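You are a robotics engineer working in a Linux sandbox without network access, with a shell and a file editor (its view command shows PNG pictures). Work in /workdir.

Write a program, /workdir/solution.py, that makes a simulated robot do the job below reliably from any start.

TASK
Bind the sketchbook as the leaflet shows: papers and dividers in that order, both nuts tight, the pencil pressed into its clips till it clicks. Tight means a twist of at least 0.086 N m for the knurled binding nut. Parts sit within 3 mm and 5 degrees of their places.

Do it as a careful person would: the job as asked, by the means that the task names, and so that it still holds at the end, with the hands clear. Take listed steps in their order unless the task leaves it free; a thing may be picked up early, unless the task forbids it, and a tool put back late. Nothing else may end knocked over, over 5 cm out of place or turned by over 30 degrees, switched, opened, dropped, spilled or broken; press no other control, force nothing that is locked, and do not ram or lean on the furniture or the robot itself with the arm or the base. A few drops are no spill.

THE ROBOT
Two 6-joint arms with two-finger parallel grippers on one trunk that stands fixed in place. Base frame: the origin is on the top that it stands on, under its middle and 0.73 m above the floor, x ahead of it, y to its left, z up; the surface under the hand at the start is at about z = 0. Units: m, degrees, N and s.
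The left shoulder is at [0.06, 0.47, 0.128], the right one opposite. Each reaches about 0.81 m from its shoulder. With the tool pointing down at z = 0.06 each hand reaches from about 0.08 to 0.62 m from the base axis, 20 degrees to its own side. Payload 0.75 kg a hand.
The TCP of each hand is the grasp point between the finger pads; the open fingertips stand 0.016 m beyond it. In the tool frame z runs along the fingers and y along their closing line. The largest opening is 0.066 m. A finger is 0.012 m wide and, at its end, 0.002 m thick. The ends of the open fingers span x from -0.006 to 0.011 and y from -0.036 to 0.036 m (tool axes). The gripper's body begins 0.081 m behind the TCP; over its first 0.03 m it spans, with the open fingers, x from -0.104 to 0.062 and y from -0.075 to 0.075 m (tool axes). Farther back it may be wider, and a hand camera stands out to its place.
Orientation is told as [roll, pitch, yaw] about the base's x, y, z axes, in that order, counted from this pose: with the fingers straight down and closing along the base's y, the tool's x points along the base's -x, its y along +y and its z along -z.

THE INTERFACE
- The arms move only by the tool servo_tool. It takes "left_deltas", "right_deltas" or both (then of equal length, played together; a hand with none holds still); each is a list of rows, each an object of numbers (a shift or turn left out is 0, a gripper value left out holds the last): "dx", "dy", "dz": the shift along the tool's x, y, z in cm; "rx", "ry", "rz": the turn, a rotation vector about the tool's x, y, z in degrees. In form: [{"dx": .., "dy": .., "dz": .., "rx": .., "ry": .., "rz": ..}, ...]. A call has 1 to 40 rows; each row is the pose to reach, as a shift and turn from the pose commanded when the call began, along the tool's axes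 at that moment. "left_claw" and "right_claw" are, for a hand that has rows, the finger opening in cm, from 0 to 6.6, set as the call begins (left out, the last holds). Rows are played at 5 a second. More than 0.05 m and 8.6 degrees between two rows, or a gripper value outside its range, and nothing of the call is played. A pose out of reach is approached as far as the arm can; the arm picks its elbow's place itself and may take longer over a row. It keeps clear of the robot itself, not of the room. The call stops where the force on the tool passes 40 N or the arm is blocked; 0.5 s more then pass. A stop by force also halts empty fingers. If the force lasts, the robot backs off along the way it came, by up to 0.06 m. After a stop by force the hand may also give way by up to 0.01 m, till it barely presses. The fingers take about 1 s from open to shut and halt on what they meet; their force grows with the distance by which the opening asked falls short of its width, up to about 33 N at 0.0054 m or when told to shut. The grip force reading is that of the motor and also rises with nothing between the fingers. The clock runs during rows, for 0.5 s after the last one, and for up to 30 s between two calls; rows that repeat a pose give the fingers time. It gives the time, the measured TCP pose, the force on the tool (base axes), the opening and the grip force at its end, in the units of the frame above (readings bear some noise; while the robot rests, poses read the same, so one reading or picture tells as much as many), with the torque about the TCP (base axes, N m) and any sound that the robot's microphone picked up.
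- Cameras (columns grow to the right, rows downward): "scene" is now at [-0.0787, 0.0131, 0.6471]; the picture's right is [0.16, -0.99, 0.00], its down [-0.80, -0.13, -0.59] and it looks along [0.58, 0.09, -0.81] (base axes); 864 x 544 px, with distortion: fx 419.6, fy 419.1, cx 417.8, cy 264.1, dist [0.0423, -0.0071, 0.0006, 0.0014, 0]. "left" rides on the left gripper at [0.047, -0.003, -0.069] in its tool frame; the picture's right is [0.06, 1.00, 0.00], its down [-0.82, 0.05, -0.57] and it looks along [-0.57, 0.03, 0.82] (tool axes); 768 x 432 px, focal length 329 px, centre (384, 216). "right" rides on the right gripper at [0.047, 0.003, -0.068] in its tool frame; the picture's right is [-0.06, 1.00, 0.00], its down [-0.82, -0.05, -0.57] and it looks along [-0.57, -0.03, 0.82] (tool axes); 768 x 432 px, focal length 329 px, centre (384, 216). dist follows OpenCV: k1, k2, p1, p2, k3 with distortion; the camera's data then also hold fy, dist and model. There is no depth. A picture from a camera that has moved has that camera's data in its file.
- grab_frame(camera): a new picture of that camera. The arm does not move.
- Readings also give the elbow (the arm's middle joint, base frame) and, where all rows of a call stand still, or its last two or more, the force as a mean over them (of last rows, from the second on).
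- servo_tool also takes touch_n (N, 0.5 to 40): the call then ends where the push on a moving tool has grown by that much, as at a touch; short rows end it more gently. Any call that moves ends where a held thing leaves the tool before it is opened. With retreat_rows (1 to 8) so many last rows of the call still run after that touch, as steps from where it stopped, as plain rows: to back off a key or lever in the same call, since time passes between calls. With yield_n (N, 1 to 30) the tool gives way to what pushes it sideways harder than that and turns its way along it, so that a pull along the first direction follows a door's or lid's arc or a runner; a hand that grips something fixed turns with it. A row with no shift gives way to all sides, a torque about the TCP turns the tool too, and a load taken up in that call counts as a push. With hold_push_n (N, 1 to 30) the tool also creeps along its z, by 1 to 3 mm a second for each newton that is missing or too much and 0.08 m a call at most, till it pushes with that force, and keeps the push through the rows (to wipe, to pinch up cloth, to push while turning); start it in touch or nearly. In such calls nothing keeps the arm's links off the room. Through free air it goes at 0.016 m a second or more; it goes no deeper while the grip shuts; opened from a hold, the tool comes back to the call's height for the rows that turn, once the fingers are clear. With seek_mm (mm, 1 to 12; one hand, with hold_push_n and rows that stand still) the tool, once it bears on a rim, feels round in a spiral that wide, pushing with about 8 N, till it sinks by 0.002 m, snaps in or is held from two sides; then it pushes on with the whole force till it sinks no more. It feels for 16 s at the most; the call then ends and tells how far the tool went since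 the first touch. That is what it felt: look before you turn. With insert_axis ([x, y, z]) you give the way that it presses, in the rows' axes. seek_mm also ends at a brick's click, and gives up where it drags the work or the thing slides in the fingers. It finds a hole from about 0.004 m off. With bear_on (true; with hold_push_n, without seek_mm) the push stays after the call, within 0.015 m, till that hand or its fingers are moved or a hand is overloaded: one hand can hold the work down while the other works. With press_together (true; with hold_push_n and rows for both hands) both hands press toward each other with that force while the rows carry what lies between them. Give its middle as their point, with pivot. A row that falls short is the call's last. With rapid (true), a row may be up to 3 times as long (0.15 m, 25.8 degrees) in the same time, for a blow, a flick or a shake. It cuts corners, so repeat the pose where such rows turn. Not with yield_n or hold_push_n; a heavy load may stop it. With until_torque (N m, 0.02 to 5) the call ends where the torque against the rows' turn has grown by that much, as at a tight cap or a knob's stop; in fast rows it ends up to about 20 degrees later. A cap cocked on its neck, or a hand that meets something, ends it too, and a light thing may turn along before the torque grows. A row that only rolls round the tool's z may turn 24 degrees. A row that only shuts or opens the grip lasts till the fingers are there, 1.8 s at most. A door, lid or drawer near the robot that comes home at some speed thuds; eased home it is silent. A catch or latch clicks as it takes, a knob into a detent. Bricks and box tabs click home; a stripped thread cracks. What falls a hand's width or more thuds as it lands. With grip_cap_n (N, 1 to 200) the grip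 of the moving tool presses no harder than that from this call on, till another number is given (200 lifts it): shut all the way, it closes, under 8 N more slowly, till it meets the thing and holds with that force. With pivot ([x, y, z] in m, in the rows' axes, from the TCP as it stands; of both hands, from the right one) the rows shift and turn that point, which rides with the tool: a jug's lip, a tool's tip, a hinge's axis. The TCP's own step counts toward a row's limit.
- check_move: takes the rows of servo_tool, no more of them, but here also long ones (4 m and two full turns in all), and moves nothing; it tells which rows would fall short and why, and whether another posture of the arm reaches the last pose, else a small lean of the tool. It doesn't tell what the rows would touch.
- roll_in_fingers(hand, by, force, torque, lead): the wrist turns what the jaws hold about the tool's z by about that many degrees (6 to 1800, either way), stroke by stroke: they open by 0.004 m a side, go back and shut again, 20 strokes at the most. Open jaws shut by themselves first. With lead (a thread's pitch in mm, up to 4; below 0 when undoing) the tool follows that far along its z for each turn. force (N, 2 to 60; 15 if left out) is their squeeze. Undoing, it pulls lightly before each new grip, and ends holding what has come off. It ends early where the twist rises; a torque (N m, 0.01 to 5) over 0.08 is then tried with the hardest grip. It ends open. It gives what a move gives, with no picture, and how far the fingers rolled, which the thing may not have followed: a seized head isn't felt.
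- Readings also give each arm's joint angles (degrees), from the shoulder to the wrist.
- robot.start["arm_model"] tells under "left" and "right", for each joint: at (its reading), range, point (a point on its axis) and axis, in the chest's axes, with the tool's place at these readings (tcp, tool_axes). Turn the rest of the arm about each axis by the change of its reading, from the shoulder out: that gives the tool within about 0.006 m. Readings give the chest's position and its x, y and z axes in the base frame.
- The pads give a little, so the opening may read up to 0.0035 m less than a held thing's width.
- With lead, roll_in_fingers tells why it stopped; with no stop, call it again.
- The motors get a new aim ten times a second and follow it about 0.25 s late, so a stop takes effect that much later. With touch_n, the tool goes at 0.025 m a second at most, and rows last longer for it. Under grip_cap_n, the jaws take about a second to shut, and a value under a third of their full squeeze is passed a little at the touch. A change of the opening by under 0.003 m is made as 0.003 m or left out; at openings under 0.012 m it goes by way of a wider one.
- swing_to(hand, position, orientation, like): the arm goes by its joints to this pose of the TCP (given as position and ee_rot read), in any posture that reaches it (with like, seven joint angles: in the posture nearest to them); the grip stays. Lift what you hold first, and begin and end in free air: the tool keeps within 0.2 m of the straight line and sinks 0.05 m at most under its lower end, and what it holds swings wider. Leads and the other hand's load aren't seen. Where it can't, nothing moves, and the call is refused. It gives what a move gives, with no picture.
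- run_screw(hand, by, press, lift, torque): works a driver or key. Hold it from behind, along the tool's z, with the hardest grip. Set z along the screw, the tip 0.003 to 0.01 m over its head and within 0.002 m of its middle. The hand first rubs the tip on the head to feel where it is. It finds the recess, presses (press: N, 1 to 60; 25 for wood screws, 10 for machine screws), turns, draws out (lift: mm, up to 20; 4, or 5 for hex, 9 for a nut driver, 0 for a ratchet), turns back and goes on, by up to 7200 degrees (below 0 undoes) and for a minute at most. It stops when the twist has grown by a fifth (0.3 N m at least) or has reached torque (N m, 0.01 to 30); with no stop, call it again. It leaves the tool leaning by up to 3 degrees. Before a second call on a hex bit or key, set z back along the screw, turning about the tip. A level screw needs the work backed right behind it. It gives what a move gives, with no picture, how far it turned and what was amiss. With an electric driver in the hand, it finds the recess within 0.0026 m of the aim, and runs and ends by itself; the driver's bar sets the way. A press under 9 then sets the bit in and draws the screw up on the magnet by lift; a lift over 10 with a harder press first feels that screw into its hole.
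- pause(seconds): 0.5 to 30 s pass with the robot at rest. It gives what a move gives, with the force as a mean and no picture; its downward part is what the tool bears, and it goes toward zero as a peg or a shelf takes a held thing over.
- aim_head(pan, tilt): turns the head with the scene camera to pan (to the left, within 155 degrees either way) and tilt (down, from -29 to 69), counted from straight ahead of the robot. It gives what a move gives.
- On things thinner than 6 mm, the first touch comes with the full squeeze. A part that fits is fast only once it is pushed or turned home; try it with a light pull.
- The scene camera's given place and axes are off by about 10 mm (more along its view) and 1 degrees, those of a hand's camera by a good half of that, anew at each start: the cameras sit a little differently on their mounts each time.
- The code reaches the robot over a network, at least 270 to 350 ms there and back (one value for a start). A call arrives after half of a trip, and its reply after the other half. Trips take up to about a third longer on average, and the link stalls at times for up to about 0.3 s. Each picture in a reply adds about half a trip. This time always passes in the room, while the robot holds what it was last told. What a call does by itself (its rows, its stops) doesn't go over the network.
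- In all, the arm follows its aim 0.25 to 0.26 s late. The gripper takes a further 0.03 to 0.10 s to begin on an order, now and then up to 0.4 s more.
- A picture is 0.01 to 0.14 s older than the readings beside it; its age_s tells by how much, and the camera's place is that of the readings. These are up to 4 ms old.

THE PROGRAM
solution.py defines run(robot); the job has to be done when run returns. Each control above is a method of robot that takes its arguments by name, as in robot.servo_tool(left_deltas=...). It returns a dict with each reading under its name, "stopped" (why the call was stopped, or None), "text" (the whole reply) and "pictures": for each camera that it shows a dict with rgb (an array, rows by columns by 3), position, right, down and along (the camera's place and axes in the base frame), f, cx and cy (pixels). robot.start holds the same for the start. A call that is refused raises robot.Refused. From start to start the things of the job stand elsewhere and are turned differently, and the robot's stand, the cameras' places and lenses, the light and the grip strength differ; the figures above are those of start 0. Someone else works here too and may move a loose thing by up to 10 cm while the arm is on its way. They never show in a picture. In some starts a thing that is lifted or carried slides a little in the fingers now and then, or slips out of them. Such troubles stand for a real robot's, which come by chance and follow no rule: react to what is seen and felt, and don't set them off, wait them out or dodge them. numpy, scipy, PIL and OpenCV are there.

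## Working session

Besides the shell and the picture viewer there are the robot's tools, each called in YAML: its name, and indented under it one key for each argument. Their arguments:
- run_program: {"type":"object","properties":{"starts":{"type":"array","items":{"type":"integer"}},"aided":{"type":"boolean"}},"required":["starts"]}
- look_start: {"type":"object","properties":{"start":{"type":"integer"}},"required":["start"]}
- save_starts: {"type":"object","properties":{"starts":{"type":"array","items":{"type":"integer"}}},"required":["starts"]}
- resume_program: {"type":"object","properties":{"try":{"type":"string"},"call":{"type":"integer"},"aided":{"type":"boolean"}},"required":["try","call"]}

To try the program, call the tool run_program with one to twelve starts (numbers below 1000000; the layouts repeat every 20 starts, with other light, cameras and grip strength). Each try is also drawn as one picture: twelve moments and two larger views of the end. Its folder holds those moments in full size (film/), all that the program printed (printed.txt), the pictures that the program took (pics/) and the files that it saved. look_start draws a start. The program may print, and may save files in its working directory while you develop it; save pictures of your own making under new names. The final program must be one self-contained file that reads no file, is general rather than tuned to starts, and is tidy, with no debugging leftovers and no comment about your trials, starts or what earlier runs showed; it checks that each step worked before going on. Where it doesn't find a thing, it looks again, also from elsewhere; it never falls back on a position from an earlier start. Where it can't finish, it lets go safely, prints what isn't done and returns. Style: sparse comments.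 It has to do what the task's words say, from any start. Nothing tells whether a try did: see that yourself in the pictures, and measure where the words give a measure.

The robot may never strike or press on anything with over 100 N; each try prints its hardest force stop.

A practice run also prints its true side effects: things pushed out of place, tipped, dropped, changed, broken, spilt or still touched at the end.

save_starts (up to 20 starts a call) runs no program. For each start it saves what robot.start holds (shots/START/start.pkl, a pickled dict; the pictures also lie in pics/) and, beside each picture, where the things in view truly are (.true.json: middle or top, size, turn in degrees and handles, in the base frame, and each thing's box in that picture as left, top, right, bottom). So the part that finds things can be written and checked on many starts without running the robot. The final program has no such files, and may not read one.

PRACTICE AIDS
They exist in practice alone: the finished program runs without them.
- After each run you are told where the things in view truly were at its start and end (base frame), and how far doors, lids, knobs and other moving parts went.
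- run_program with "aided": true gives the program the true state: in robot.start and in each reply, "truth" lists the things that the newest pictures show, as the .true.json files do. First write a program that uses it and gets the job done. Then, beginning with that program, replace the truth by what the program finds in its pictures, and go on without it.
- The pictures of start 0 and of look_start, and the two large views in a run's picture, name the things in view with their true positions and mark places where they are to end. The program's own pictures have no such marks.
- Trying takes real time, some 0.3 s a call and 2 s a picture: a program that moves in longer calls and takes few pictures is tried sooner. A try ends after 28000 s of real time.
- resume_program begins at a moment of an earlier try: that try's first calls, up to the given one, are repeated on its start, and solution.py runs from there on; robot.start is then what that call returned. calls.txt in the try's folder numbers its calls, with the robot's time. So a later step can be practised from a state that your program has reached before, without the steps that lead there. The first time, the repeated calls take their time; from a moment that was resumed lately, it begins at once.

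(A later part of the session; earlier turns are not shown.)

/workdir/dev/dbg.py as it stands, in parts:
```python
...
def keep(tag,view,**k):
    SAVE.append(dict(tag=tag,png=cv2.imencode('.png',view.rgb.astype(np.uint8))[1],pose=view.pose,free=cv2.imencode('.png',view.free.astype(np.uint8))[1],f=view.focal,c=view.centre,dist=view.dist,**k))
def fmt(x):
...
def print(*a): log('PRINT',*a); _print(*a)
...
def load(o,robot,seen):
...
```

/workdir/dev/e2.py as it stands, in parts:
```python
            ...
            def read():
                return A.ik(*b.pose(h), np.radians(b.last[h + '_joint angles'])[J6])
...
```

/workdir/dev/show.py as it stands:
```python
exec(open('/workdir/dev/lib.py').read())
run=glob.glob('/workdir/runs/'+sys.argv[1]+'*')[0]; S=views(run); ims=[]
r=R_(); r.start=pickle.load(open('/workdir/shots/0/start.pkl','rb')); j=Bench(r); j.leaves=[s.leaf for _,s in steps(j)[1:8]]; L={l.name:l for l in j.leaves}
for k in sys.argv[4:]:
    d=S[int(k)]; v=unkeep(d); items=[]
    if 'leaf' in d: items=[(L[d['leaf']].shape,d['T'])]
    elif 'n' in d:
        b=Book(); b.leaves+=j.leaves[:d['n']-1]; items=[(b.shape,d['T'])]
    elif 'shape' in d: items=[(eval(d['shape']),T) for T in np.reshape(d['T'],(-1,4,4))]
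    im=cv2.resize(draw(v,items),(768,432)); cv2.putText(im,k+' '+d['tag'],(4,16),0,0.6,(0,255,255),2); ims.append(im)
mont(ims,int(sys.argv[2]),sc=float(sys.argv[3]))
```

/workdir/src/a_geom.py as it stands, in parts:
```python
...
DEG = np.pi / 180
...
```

```bash
cd /workdir; for r in runs/028*; do echo $r; grep -v -E 'twist|lined|  held|posts| at |seized|  seen|lowered' $r/log.txt | cut -c1-220; done
```

```text
runs/028_start1
   9 #0 leaflet 542.00
   9 #1 spot back cover 0.86 [332.5 82.5 4.00] -84.00
   9 #1 free [182.5 15.0 0.00] 31.04
  16 #2 book 0.82 0.90 [-6.46 -14.0 -2.61 0.26 -1.55 -2.39] [0.00 0.00 0.00 0.00 0.00 0.00]
  19 #3 book 0.90 0.88 [-0.17 -0.17 -0.36 -0.19 0.49 -0.08] [-0.05 -0.15 -0.22 1.35 1.03 0.00]
  21 #4 book 0.91 0.85 [-0.24 -0.91 -0.32 0.18 0.06 0.19] [0.00 -0.21 -0.18 1.16 1.03 -0.04]
  52 #5 book 0.80 0.92 [4.13 24.4 6.71 3.99 -1.25 -3.07] [0.00 0.00 0.00 0.00 0.00 0.00]
  55 #6 book 0.93 0.79 [-4.01 1.97 -1.05 0.63 0.78 -0.26] [-0.02 0.07 0.23 0.31 3.58 0.03]
  61 #7 book 0.91 0.90 [0.15 0.96 2.28 0.47 0.26 0.27] [0.24 -0.06 0.28 -0.47 3.40 -3.48]
  64 #8 book 0.90 0.86 [0.10 1.26 -0.69 -0.83 0.99 -0.05] [0.29 0.17 0.19 -0.20 3.61 -3.49]
  74 #9 book 0.86 0.91 [9.31 -5.87 -0.33 -0.00 -0.54 -1.16] [0.06 -0.34 0.04 1.25 0.94 -0.18]
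  77 #10 book 0.94 0.88 [-0.22 -0.05 0.11 -0.24 -0.29 -0.03] [0.04 -0.28 -0.09 1.46 0.74 -0.19]
  83 #11 book 0.90 0.85 [-0.43 -1.02 -2.42 -0.64 0.51 0.15] [0.02 -0.27 -0.11 1.71 0.72 -0.52]
  86 #12 book 0.91 0.91 [0.17 -0.55 -0.59 0.32 0.63 -0.19] [0.18 -0.35 -0.21 1.39 0.69 -0.83]
  86 #12 arms differ [7.26 -9.59 0.00 0.00 0.00 -1.93]
  98 #12 leaflet 542.00
  98 #13 spot back cover 0.87 [180.0 10.0 4.00] -88.00
  98 #13 scene shift [-13.3 -12.6 0.00]
  98 #13 MARK laying out the back cover call 45
  98 #13 spot white block 0.71 [337.5 365.0 34.0] -92.00
 106 #13 white block 0.84 1.00 1.00 True [1.09 0.02] [3.21 -10.4 3.18 0.52 -0.66 -1.09] 26.00
 108 #14 white block 0.64 0.99 0.99 True [0.95 0.01] [0.08 -0.31 3.11 0.49 -0.47 -0.08] 26.00
 152 #18   lies [0.99 0.76] 0.95 [1.00 1.00] [0.26 0.58 1.49 1.03 0.56 1.42] [-0.24 0.59 0.00 0.00 0.00 -0.26]
 152 #19 MARK stacking the white block call 72
 152 #19 spot red divider 0.83 [357.5 -195.0 28.0] -88.00
 163 #19 red divider 0.97 1.00 1.00 True [1.26 0.01] [-9.63 -8.40 -1.18 -0.88 0.09 0.11] 26.00
 165 #20 red divider 0.96 1.00 1.00 True [1.09 0.01] [-0.50 1.31 -0.94 -0.86 -0.02 0.13] 26.00
 214 #24   lies [0.67 0.85] 0.95 [0.91 1.00] [0.82 0.24 1.27 0.62 0.24 1.57] [0.49 -1.01 0.00 0.00 0.00 0.00]
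 214 #25 MARK stacking the red divider call 105
 214 #25 spot brown block 0.56 [422.5 360.0 34.0] -92.00
 222 #25 brown block 0.92 1.00 1.00 True [1.06 0.03] [4.76 -9.75 3.21 0.60 -0.50 -1.05] 26.00
 224 #26 brown block 0.94 1.00 1.00 True [0.87 0.01] [0.39 -0.13 3.28 0.44 -0.49 -0.05] 26.00
 262 #30   lies [0.83 0.72] 0.95 [0.99 0.99] [-0.73 1.19 1.27 -0.43 1.18 1.21] [-0.26 -0.58 0.00 0.00 0.00 0.26]
 262 #31 MARK stacking the brown block call 129
 262 #31 spot yellow divider 0.86 [270.0 -200.0 28.0] -88.00
 269 #31 yellow divider 0.85 1.00 1.00 True [1.47 0.01] [-8.98 -5.18 -0.35 -0.78 -0.06 0.16] 26.00
 272 #32 yellow divider 0.90 0.99 0.99 True [1.57 0.02] [-0.50 1.87 -0.47 -0.62 -0.04 0.14] 26.00
 314 #36   lies [0.42 0.57] 0.95 [0.78 1.00] [-1.74 6.09 1.16 -1.88 6.10 1.50] [2.69 -6.93 0.00 0.00 0.00 -0.26]
 314 #37 PRINT stacking the yellow divider: the yellow divider does not lie flat on the stack
 331 #37   lies [0.63 0.32] 0.97 [0.58 1.00] [0.07 0.89 1.21 -1.62 0.90 1.54] [1.48 -2.19 0.00 0.00 0.00 0.52]
 331 #38 MARK stacking the yellow divider call 167
 331 #38 spot black block 0.62 [242.5 360.0 34.0] -92.00
 339 #38 black block 0.70 0.95 0.95 True [0.92 0.03] [11.1 -0.83 2.75 0.44 -0.48 -1.16] 26.00
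 341 #39 black block 0.66 0.98 0.98 True [0.85 0.03] [0.17 -0.59 2.51 0.44 -0.54 0.03] 26.00
 386 #43   lies [0.99 0.74] 0.96 [0.98 0.93] [-0.87 0.71 1.24 -0.30 0.70 1.20] [0.73 -0.93 0.00 0.00 0.00 -0.26]
 386 #44 MARK stacking the black block call 198
 386 #44 spot front cover 0.80 [447.5 -195.0 30.0] -88.00
 395 #44 front cover 0.92 1.00 1.00 True [1.20 0.01] [-13.0 -11.4 -1.50 -0.99 -0.24 -0.12] 26.00
 398 #45 front cover 0.92 1.00 1.00 True [0.96 0.02] [-0.44 1.45 -1.46 -0.98 -0.01 0.24] 26.00
 438 #49   lies [0.57 0.97] 0.92 [0.99 0.98] [0.52 0.66 0.44 0.70 0.67 1.79] [-0.27 -1.91 0.00 0.00 0.00 -0.26]
 438 #50 MARK stacking the front cover call 226
 438 #50 spot spine strip 0.90 [352.5 -72.5 30.0] -176.00
 444 #50 spine strip 0.88 0.99 1.00 True [1.02 1.02] [-5.78 -8.13 -1.04 -2.08 -1.12 -2.08] 26.00
 446 #51 spine strip 0.92 0.96 0.96 True [0.90 0.90] [-0.79 0.78 -0.85 2.22 -1.10 0.15] 26.00
 490 #55   lies [0.74 0.97] 0.90 [0.86 0.98] [0.57 2.11 -1.64 1.49 2.11 -3.26] [0.23 -1.42 0.00 0.00 0.00 -0.26]
 490 #56 MARK stacking the spine strip call 255
 518 #60 sightings 0.81[235.1 232.7 26.5] 0.80[234.5 232.5 26.5] 0.65[249.5 235.2 10.9] 0.49[428.8 182.5 10.9] 0.46[420.3 183.4 26.5] 0.45[177.5 6.21 28.9] 0.44[427.1 181.9 10.9] 0.41[555.9 269.3 28.9]
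 527 #60   inspect 0.64 [235.1 232.7 26.5] 0.00 0.00
 534 #61   inspect 0.60 [234.4 232.0 26.5] 0.00 0.00
 534 #62   grip [-60.0 0.00] 0.00 0.00
 541 #62   take 0.52 0.75 [0.74 -0.06 0.02 -0.00 -0.01 -0.70]
 560 #63   nut held 0.96 [-0.09 0.21 10.1] 0.91
 579 #65   sunk [0.40 -0.04 -1.71]
 583 #65   nut held 0.98 [-0.16 0.26 10.3] 0.89
 583 #66   down [0.54 -0.68 -2.03]
 588 #66   nut held 0.96 [-0.24 0.26 10.3] 0.90
 598 #68   sunk [-0.41 -0.65 -2.05]
 602 #68   nut held 1.00 [-0.25 0.27 10.3] 1.24
 602 #69   down [0.16 -1.12 -2.17]
 606 #69   nut held 0.94 [-0.29 0.22 10.4] 1.40
 616 #71   sunk [0.93 -0.21 -2.24]
 620 #71   nut held 0.98 [-0.25 0.28 10.3] 1.53
 620 #72   down [1.16 -0.55 -2.12]
 624 #72   nut held 0.98 [-0.24 0.24 10.3] 1.58
 633 #74   sunk [-0.18 -0.10 -2.15]
 637 #74   nut held 0.98 [-0.22 0.26 10.3] 1.59
 637 #75   down [-0.00 -0.56 -2.13]
 641 #75   nut held 0.98 [-0.22 0.25 10.3] 1.44
 647 #77   sunk [0.45 -0.95 -1.88]
 652 #77   nut held 1.00 [-0.19 0.28 10.3] 1.39
 652 #78   down [0.38 -1.49 -1.96]
 656 #78   nut held 0.94 [-0.16 0.20 10.2] 1.22
 664 #80   sunk [0.90 0.15 -2.09]
 669 #80   nut held 1.00 [-0.17 0.28 10.2] 1.76
 669 #81   down [0.78 0.00 -2.01]
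 673 #81   nut held 0.98 [-0.17 0.25 10.2] 1.71
 696 #83   sunk [-0.18 -0.55 -2.22]
 700 #83   nut held 0.98 [-0.20 0.28 10.3] 1.03
 700 #84   down [-0.41 -1.50 -2.09]
 704 #84   nut held 0.98 [-0.21 0.23 10.2] 1.93
 719 #86   sunk [0.47 -1.00 -2.07]
 724 #86   nut held 1.00 [-0.19 0.27 10.2] 1.52
 724 #87   down [0.69 -1.85 -1.98]
 728 #87   nut held 0.98 [-0.21 0.23 10.2] 1.58
 738 #89   sunk [-0.10 0.21 -2.30]
 742 #89   nut held 1.00 [-0.23 0.28 10.3] 1.77
 742 #90   down [0.09 -0.14 -2.02]
 744 #90 PRINT fitting the left nut: the nut does not go onto its post
 766 #90   nut on 0.23 0.45 [188.0 57.6 53.0]
 791 #95 sightings 0.81[234.3 232.5 26.5] 0.81[234.2 232.5 26.5] 0.60[249.2 234.1 10.9] 0.49[428.8 181.8 10.9] 0.44[554.9 269.4 28.9] 0.44[420.1 183.7 26.5] 0.42[449.9 201.3 28.3] 0.42[184.2 -7.82 10.9]
 800 #95   inspect 0.68 [234.3 232.5 26.5] 0.00 0.00
 807 #96   inspect 0.61 [234.3 233.2 26.5] 0.00 0.00
 807 #97   grip [-60.0 0.00] 0.00 0.00
 814 #97   take 0.55 0.79 [0.78 -0.51 0.05 -0.01 -0.01 -2.02]
 842 #98   nut held 0.96 [0.54 0.18 10.9] 0.48
 857 #100   sunk [-0.45 -0.01 -1.73]
 861 #100   nut held 0.98 [0.51 0.22 11.0] 0.61
 861 #101   down [-0.26 -0.34 -1.83]
 865 #101   nut held 0.98 [0.44 0.22 11.0] 0.81
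 877 #103   sunk [-0.19 -0.09 -1.92]
 881 #103   nut held 1.00 [0.43 0.26 11.1] 1.32
 881 #104   down [-0.19 0.02 -1.94]
 885 #104   nut held 0.98 [0.41 0.25 11.1] 1.21
 908 #106   sunk [-1.46 -0.61 -1.81]
 912 #106   nut held 0.98 [0.40 0.24 11.1] 0.32
 912 #107   down [-1.49 -0.98 -1.74]
 916 #107   nut held 0.98 [0.40 0.21 11.1] 1.27
 928 #109   sunk [-1.16 -0.25 -1.91]
 932 #109   nut held 0.98 [0.42 0.24 11.1] 0.41
 932 #110   down [-1.35 -0.60 -1.85]
 937 #110   nut held 0.98 [0.41 0.23 11.1] 0.78
 943 #112   sunk [-0.23 -0.46 -1.99]
 947 #112   nut held 0.98 [0.35 0.27 11.1] 1.55
 947 #113   down [-0.09 -0.32 -2.05]
 951 #113   nut held 1.00 [0.38 0.24 11.1] 1.30
 974 #115   sunk [1.08 0.75 -1.50]
 978 #115   nut held 1.00 [0.39 0.23 11.1] 1.28
 978 #116   down [0.93 0.23 -1.38]
 982 #116   nut held 0.96 [0.43 0.23 11.0] 0.97
1005 #118   sunk [-1.84 -0.35 -1.76]
1009 #118   nut held 0.98 [0.42 0.29 11.1] 1.54
1009 #119   down [-1.84 -0.54 -1.78]
1013 #119   nut held 0.98 [0.44 0.23 11.0] 1.25
1019 #121   sunk [0.70 -0.42 -1.80]
1023 #121   nut held 0.98 [0.41 0.25 11.1] 1.14
1023 #122   down [0.68 -0.72 -1.87]
1028 #122   nut held 0.96 [0.41 0.22 11.1] 1.09
1042 #124   sunk [-0.25 0.72 -1.81]
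1047 #124   nut held 0.98 [0.40 0.27 11.1] 1.54
1047 #125   down [-0.47 0.86 -1.82]
1049 #125 PRINT fitting the left nut: the nut does not go onto its post
1070 #125   nut on 0.23 0.50 [187.5 56.9 52.1]
1094 #130 sightings 0.82[235.0 233.1 26.5] 0.80[234.9 233.0 26.5] 0.55[250.2 236.0 10.9] 0.48[428.3 182.8 10.9] 0.46[421.6 183.0 8.50] 0.44[176.4 4.37 28.9] 0.42[418.0 182.9 28.9] 0.42[554.3 269.4 28.9]
1104 #130   inspect 0.68 [235.0 233.1 26.5] 0.00 0.00
1110 #131   inspect 0.61 [235.0 233.1 26.5] 0.00 0.00
1110 #132   grip [-60.0 0.00] 0.01 0.00
1117 #132   take 0.52 0.78 [0.24 -0.57 0.06 -0.01 -0.01 0.14]
1139 #133   nut held 1.00 [-0.18 0.24 10.5] 1.73
1146 #135   sunk [-0.63 -0.27 -2.02]
1150 #135   nut held 1.00 [-0.19 0.29 10.6] 1.46
1150 #136   down [-0.48 -0.86 -2.06]
1155 #136   nut held 0.98 [-0.24 0.27 10.6] 1.68
1163 #138   sunk [-0.06 -0.33 -2.27]
1167 #138   nut held 1.00 [-0.19 0.29 10.6] 1.37
1167 #139   down [-0.39 -0.66 -2.27]
1172 #139   nut held 0.98 [-0.18 0.23 10.5] 1.68
1178 #141   sunk [0.08 -0.36 -2.20]
1182 #141   nut held 1.00 [-0.15 0.29 10.5] 1.18
1182 #142   down [-0.22 -0.91 -2.09]
1186 #142   nut held 0.98 [-0.17 0.24 10.5] 1.77
1197 #144   sunk [-0.83 -0.26 -1.97]
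1202 #144   nut held 1.00 [-0.14 0.29 10.5] 1.00
1202 #145   down [-1.38 -1.43 -1.79]
1206 #145   nut held 0.98 [-0.15 0.24 10.5] 1.66
1217 #147   sunk [-0.16 -0.35 -2.09]
1221 #147   nut held 1.00 [-0.14 0.29 10.5] 1.58
1221 #148   down [-0.43 -0.71 -2.12]
1225 #148   nut held 0.98 [-0.15 0.25 10.5] 1.63
1240 #150   sunk [0.22 0.08 -2.15]
1244 #150   nut held 1.00 [-0.15 0.28 10.5] 1.58
1244 #151   down [0.14 -0.72 -2.00]
1248 #151   nut held 0.98 [-0.15 0.28 10.5] 1.83
1271 #153   sunk [-0.19 -1.31 -2.11]
1275 #153   nut held 0.98 [-0.13 0.22 10.5] 1.70
1275 #154   down [-0.16 -1.88 -1.94]
1280 #154   nut held 0.98 [-0.14 0.20 10.4] 1.95
1291 #156   sunk [0.78 -0.49 -2.14]
1295 #156   nut held 1.00 [-0.13 0.22 10.5] 1.59
1295 #157   down [0.90 -1.26 -2.40]
1303 #157   nut on 0.29 0.57 [186.2 64.4 55.9]
1303 #158 PRINT fitting the left nut: the nut does not sit on its post
1320 #158   nut on 0.24 0.65 [185.9 64.1 56.0]
1343 #163 sightings 0.48[418.2 184.0 28.9] 0.47[429.0 181.8 10.9] 0.45[420.0 183.6 26.5] 0.44[554.3 269.8 28.9] 0.44[175.9 3.68 28.9] 0.41[460.0 204.8 10.3] 0.40[480.6 -69.3 10.9] 0.40[461.3 212.9 10.3]
1352 #163   inspect 0.26 [420.6 189.6 26.5] 0.00 0.00
1359 #164   inspect 0.32 [422.8 186.8 10.9] 51.50 -90.00
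1372 #165   inspect 0.31 [422.8 186.1 10.9] 51.50 -90.00
1389 #166   inspect 0.39 [422.8 186.1 10.9] 51.50 -90.00
1389 #167   grip [-90.0 25.0] 0.96 0.00
1403 #167   take 0.49 0.78 [-0.79 0.85 -0.23 0.09 0.00 -5.64]
1433 #168   turned 25.00 -26.50 51.50 [0.84 1.15 0.12 -0.08 -0.15 -0.09]
1449 #170   inspect 0.79 [118.9 196.7 8.50] 0.00 0.00
1456 #171   inspect 0.76 [118.9 196.7 8.50] 0.00 0.00
1456 #172   grip [-75.0 0.00] 0.00 0.00
1464 #172   take 0.69 0.85 [-0.13 -0.71 -0.07 0.02 -0.01 -1.17]
1489 #173   nut held 1.00 [-0.18 0.00 10.2] 0.66
1514 #175   nut on 0.29 0.53 [186.4 64.6 56.6]
1537 #180 sightings 0.90[118.4 195.1 8.50] 0.45[555.1 269.4 28.9] 0.44[175.3 3.71 28.9] 0.40[466.9 -50.3 28.9] 0.40[182.9 -47.5 10.3] 0.38[462.6 212.6 10.3] 0.38[464.4 200.6 28.3] 0.35[523.3 190.0 28.9]
1546 #180   inspect 0.78 [118.4 196.2 8.50] 0.00 0.00
1552 #181   inspect 0.77 [118.4 196.2 8.50] 0.00 0.00
1552 #182   grip [-75.0 0.00] 0.00 0.00
1560 #182   take 0.66 0.85 [-0.40 -0.54 -0.11 0.03 0.02 -0.79]
1583 #183   nut held 1.00 [-0.02 0.00 9.92] 0.39
1614 #185 PRINT not done: fitting the left nut, fitting the right nut, tightening the left nut, tightening the right nut, clipping the pencil in
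runs/028_start2
   9 #0 leaflet 524.00
   9 #1 spot back cover 0.76 [317.5 -37.5 4.00] -168.00
   9 #1 free [220.0 15.0 0.00] 33.42
  17 #2 book 0.87 0.91 [3.76 19.0 0.27 -1.24 -1.18 5.88] [0.00 0.00 0.00 0.00 0.00 0.00]
  19 #3 book 0.87 0.92 [1.25 -0.12 0.06 0.00 0.00 0.03] [-0.07 0.02 0.01 1.58 -0.43 -0.00]
  21 #4 book 0.88 0.95 [0.18 -0.50 -0.15 -0.01 0.07 0.07] [0.11 0.08 -0.09 1.61 -0.39 2.19]
  44 #5 book 0.89 0.93 [1.10 -0.59 -1.22 0.08 0.67 -0.21] [0.08 0.04 -0.03 1.65 -0.41 2.88]
  48 #6 book 0.93 0.91 [-0.51 -0.26 -0.57 0.43 -0.76 -0.29] [0.10 0.16 -0.38 1.49 -0.69 2.87]
  53 #7 book 0.94 0.92 [-0.60 0.09 1.47 -0.08 -0.07 0.27] [0.12 0.01 -0.19 1.49 -0.38 2.54]
  56 #8 book 0.90 0.95 [0.56 0.88 -0.74 -0.47 0.77 -0.09] [0.12 0.04 -0.07 1.52 -0.42 2.32]
  67 #9 book 0.90 0.92 [-8.06 -5.38 1.01 -1.75 3.82 -0.75] [0.00 0.00 0.00 0.00 0.00 0.00]
  71 #10 book 0.94 0.85 [1.02 -0.87 2.08 0.43 0.06 -0.17] [0.16 -0.07 -0.12 -4.06 0.28 -0.03]
  76 #11 book 0.92 0.92 [0.20 -0.41 -0.81 -0.50 0.10 0.26] [0.06 0.33 -0.41 -3.94 -0.10 1.30]
  79 #12 book 0.93 0.89 [0.01 -1.13 -0.32 0.64 0.81 -0.22] [-0.14 0.23 -0.36 -4.26 0.01 1.50]
  79 #12 arms differ [16.1 0.49 0.00 0.00 0.00 -0.22]
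  90 #12 leaflet 524.00
  90 #13 spot back cover 0.83 [222.5 15.0 4.00] -92.00
  90 #13 scene shift [13.8 24.8 0.00]
  90 #13 MARK laying out the back cover call 44
  90 #13 spot white block 0.82 [357.5 307.5 34.0] -92.00
  98 #13 white block 0.96 1.00 1.00 True [1.23 0.00] [-7.29 9.57 1.20 0.38 0.40 3.15] 26.00
 100 #14 white block 0.74 1.00 1.00 True [1.37 0.01] [0.45 -0.83 1.06 0.35 0.09 -0.07] 26.00
 141 #18   lies [0.97 0.63] 0.93 [1.00 0.97] [-0.39 1.46 1.49 0.07 1.46 1.00] [0.25 -0.41 0.00 0.00 0.00 -0.26]
 141 #19 MARK stacking the white block call 71
 141 #19 spot red divider 0.84 [332.5 -237.5 28.0] -96.00
 150 #19 red divider 0.95 1.00 1.00 True [1.52 0.02] [3.46 -2.54 0.21 -0.56 -0.33 2.36] 26.00
 153 #20 red divider 0.97 1.00 1.00 True [1.50 0.02] [-0.33 0.64 0.33 -0.58 -0.30 0.09] 26.00
 210 #27   lies [0.61 0.97] 0.95 [1.00 1.00] [0.14 0.43 0.74 -0.34 0.43 1.17] [0.25 -0.09 0.00 0.00 0.00 0.26]
 210 #28 MARK stacking the red divider call 110
 210 #28 spot brown block 0.74 [442.5 305.0 34.0] -92.00
 219 #28 brown block 0.96 1.00 1.00 True [1.67 0.01] [-5.54 14.8 1.01 0.55 0.07 3.09] 26.00
 221 #29 brown block 0.97 1.00 1.00 True [1.53 0.01] [0.20 -0.96 0.74 0.37 0.04 0.01] 26.00
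 272 #36   lies [0.77 0.65] 0.94 [0.99 0.98] [-0.36 1.42 1.71 0.43 1.42 1.33] [0.25 -0.41 0.00 0.00 0.00 -0.26]
 272 #37 MARK stacking the brown block call 145
 272 #37 spot yellow divider 0.87 [245.0 -230.0 28.0] -96.00
 279 #37 yellow divider 0.92 0.99 0.99 True [1.68 0.02] [4.40 -2.42 0.93 -0.39 -0.27 2.42] 26.00
 282 #38 yellow divider 0.95 1.00 1.00 True [1.63 0.02] [-0.67 0.22 0.75 -0.34 -0.36 0.07] 26.00
 351 #48   lies [0.42 0.56] 0.97 [0.92 1.00] [0.85 6.88 0.69 0.53 6.88 1.05] [-0.48 -7.00 0.00 0.00 0.00 0.00]
 351 #49 PRINT stacking the yellow divider: the yellow divider does not lie flat on the stack
 367 #49   lies [0.48 0.54] 0.98 [0.91 1.00] [0.11 6.31 0.95 -0.15 6.31 1.26] [0.52 -6.50 0.00 0.00 0.00 0.00]
 378 #50 leaflet 538.00
 378 #51 spot yellow divider 0.84 [237.5 40.0 28.0] -92.00
 386 #51 yellow divider 0.70 0.86 0.86 True [0.02 0.01] [1.11 43.4 -2.36 0.12 -0.19 2.01] 26.00
 388 #52 yellow divider 0.77 0.95 0.95 True [1.29 0.02] [-0.17 -42.3 -2.79 0.28 0.28 -0.04] 26.00
 391 #53 yellow divider 0.84 0.86 0.87 True [0.89 0.02] [-0.06 -3.14 -2.76 0.16 -0.99 0.08] 26.00
 394 #54 yellow divider 0.72 0.87 0.88 True [0.42 0.01] [0.13 7.85 -2.64 0.15 1.54 -0.05] 26.00
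 428 #55   lies [0.56 0.57] 0.86 [1.00 0.72] [-1.54 -1.43 1.44 -1.50 -1.43 1.08] [-0.48 -6.68 0.00 0.00 0.00 0.52]
 428 #56 MARK stacking the yellow divider call 235
 428 #56 spot black block 0.62 [270.0 305.0 34.0] -92.00
 432 #56 black block 0.73 0.87 0.87 True [0.01 0.01] [-5.13 16.0 7.05 -0.37 -0.23 3.29] 26.00
 435 #57 black block 0.67 0.99 0.99 True [1.17 0.02] [-1.22 -7.14 1.22 0.39 -0.03 -0.19] 26.00
 470 #61   lies [0.98 0.68] 0.73 [0.93 0.80] [0.11 -6.94 2.26 -0.18 -6.94 2.99] [0.00 -0.00 0.00 0.00 0.00 0.00]
 470 #62 PRINT stacking the black block: the black block does not lie flat on the stack
 486 #62   lies [0.99 0.67] 0.71 [0.93 0.81] [0.15 -6.94 2.08 -0.03 -6.94 3.02] [-0.00 0.50 0.00 0.00 0.00 0.00]
 493 #63 leaflet 538.00
 493 #64 spot black block 0.45 [235.0 22.5 34.0] -92.00
 500 #64 black block 0.72 0.69 0.68 True [0.01 0.01] [1.66 30.8 -0.93 0.33 -0.91 2.24] 26.00
 503 #65 black block 0.66 0.62 0.62 True [0.01 0.02] [-0.73 52.0 -0.47 0.19 -0.82 -0.07] 26.00
 506 #66 black block 0.44 0.54 0.52 True [0.02 0.02] [1.42 -31.2 4.69 -0.24 -2.81 0.14] 26.00
 509 #67 black block 0.48 0.57 0.54 True [0.03 0.02] [-1.23 31.6 -0.85 0.13 -1.45 -0.17] 26.00
 509 #68 PRINT stacking the black block: the black block does not lie still
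 530 #68 leaflet 538.00
 530 #69 spot black block 0.44 [235.0 22.5 34.0] -92.00
 538 #69 black block 0.73 0.70 0.70 True [0.01 0.01] [1.65 30.7 -1.09 0.29 -1.40 2.24] 26.00
 540 #70 black block 0.67 0.64 0.64 True [0.02 0.02] [-0.55 53.0 -0.51 0.22 0.34 -0.05] 26.00
 543 #71 black block 0.43 0.45 0.41 True [0.38 0.37] [0.47 -54.4 2.41 2.78 2.06 -0.42] 26.00
 546 #72 black block 0.65 0.62 0.60 True [0.02 0.02] [-0.66 50.2 -0.87 0.20 -0.88 0.39] 26.00
 546 #73 PRINT stacking the black block: the black block does not lie still
 567 #73 leaflet 538.00
 567 #74 spot black block 0.45 [235.0 22.5 34.0] -92.00
 575 #74 black block 0.73 0.73 0.72 True [0.01 0.02] [1.49 30.4 -0.96 0.31 0.84 2.16] 26.00
 578 #75 black block 0.66 0.60 0.61 True [0.01 0.02] [-0.62 51.3 -0.84 0.17 -0.88 -0.03] 26.00
 581 #76 black block 0.43 0.48 0.52 True [0.02 0.02] [1.05 -32.9 4.12 0.99 -1.46 -0.05] 26.00
 583 #77 black block 0.52 0.96 0.96 True [0.97 0.02] [-0.83 -48.7 -1.08 0.15 -0.15 -0.12] 26.00
 583 #78 PRINT stacking the black block: the black block does not lie still
 605 #78 leaflet 538.00
 605 #79 spot black block 0.45 [235.0 22.5 34.0] -92.00
 612 #79 black block 0.74 0.68 0.68 True [0.01 0.01] [1.52 30.5 -1.04 0.21 -1.22 2.19] 26.00
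 615 #80 black block 0.68 0.64 0.63 True [0.02 0.02] [-0.28 53.6 -0.38 0.26 1.99 0.00] 26.00
 618 #81 black block 0.44 0.46 0.54 True [0.35 0.31] [0.23 -55.3 2.79 2.44 2.71 -0.40] 26.00
 621 #82 black block 0.65 0.61 0.63 True [0.01 0.02] [-0.05 50.3 -0.94 0.14 -0.61 0.05] 26.00
 621 #83 PRINT stacking the black block: the black block does not lie still
 642 #83 PRINT not done: stacking the black block, stacking the front cover, stacking the spine strip, fitting the left nut, fitting the right nut, tightening the left nut, tightening the right nut, clipping the pencil i
```

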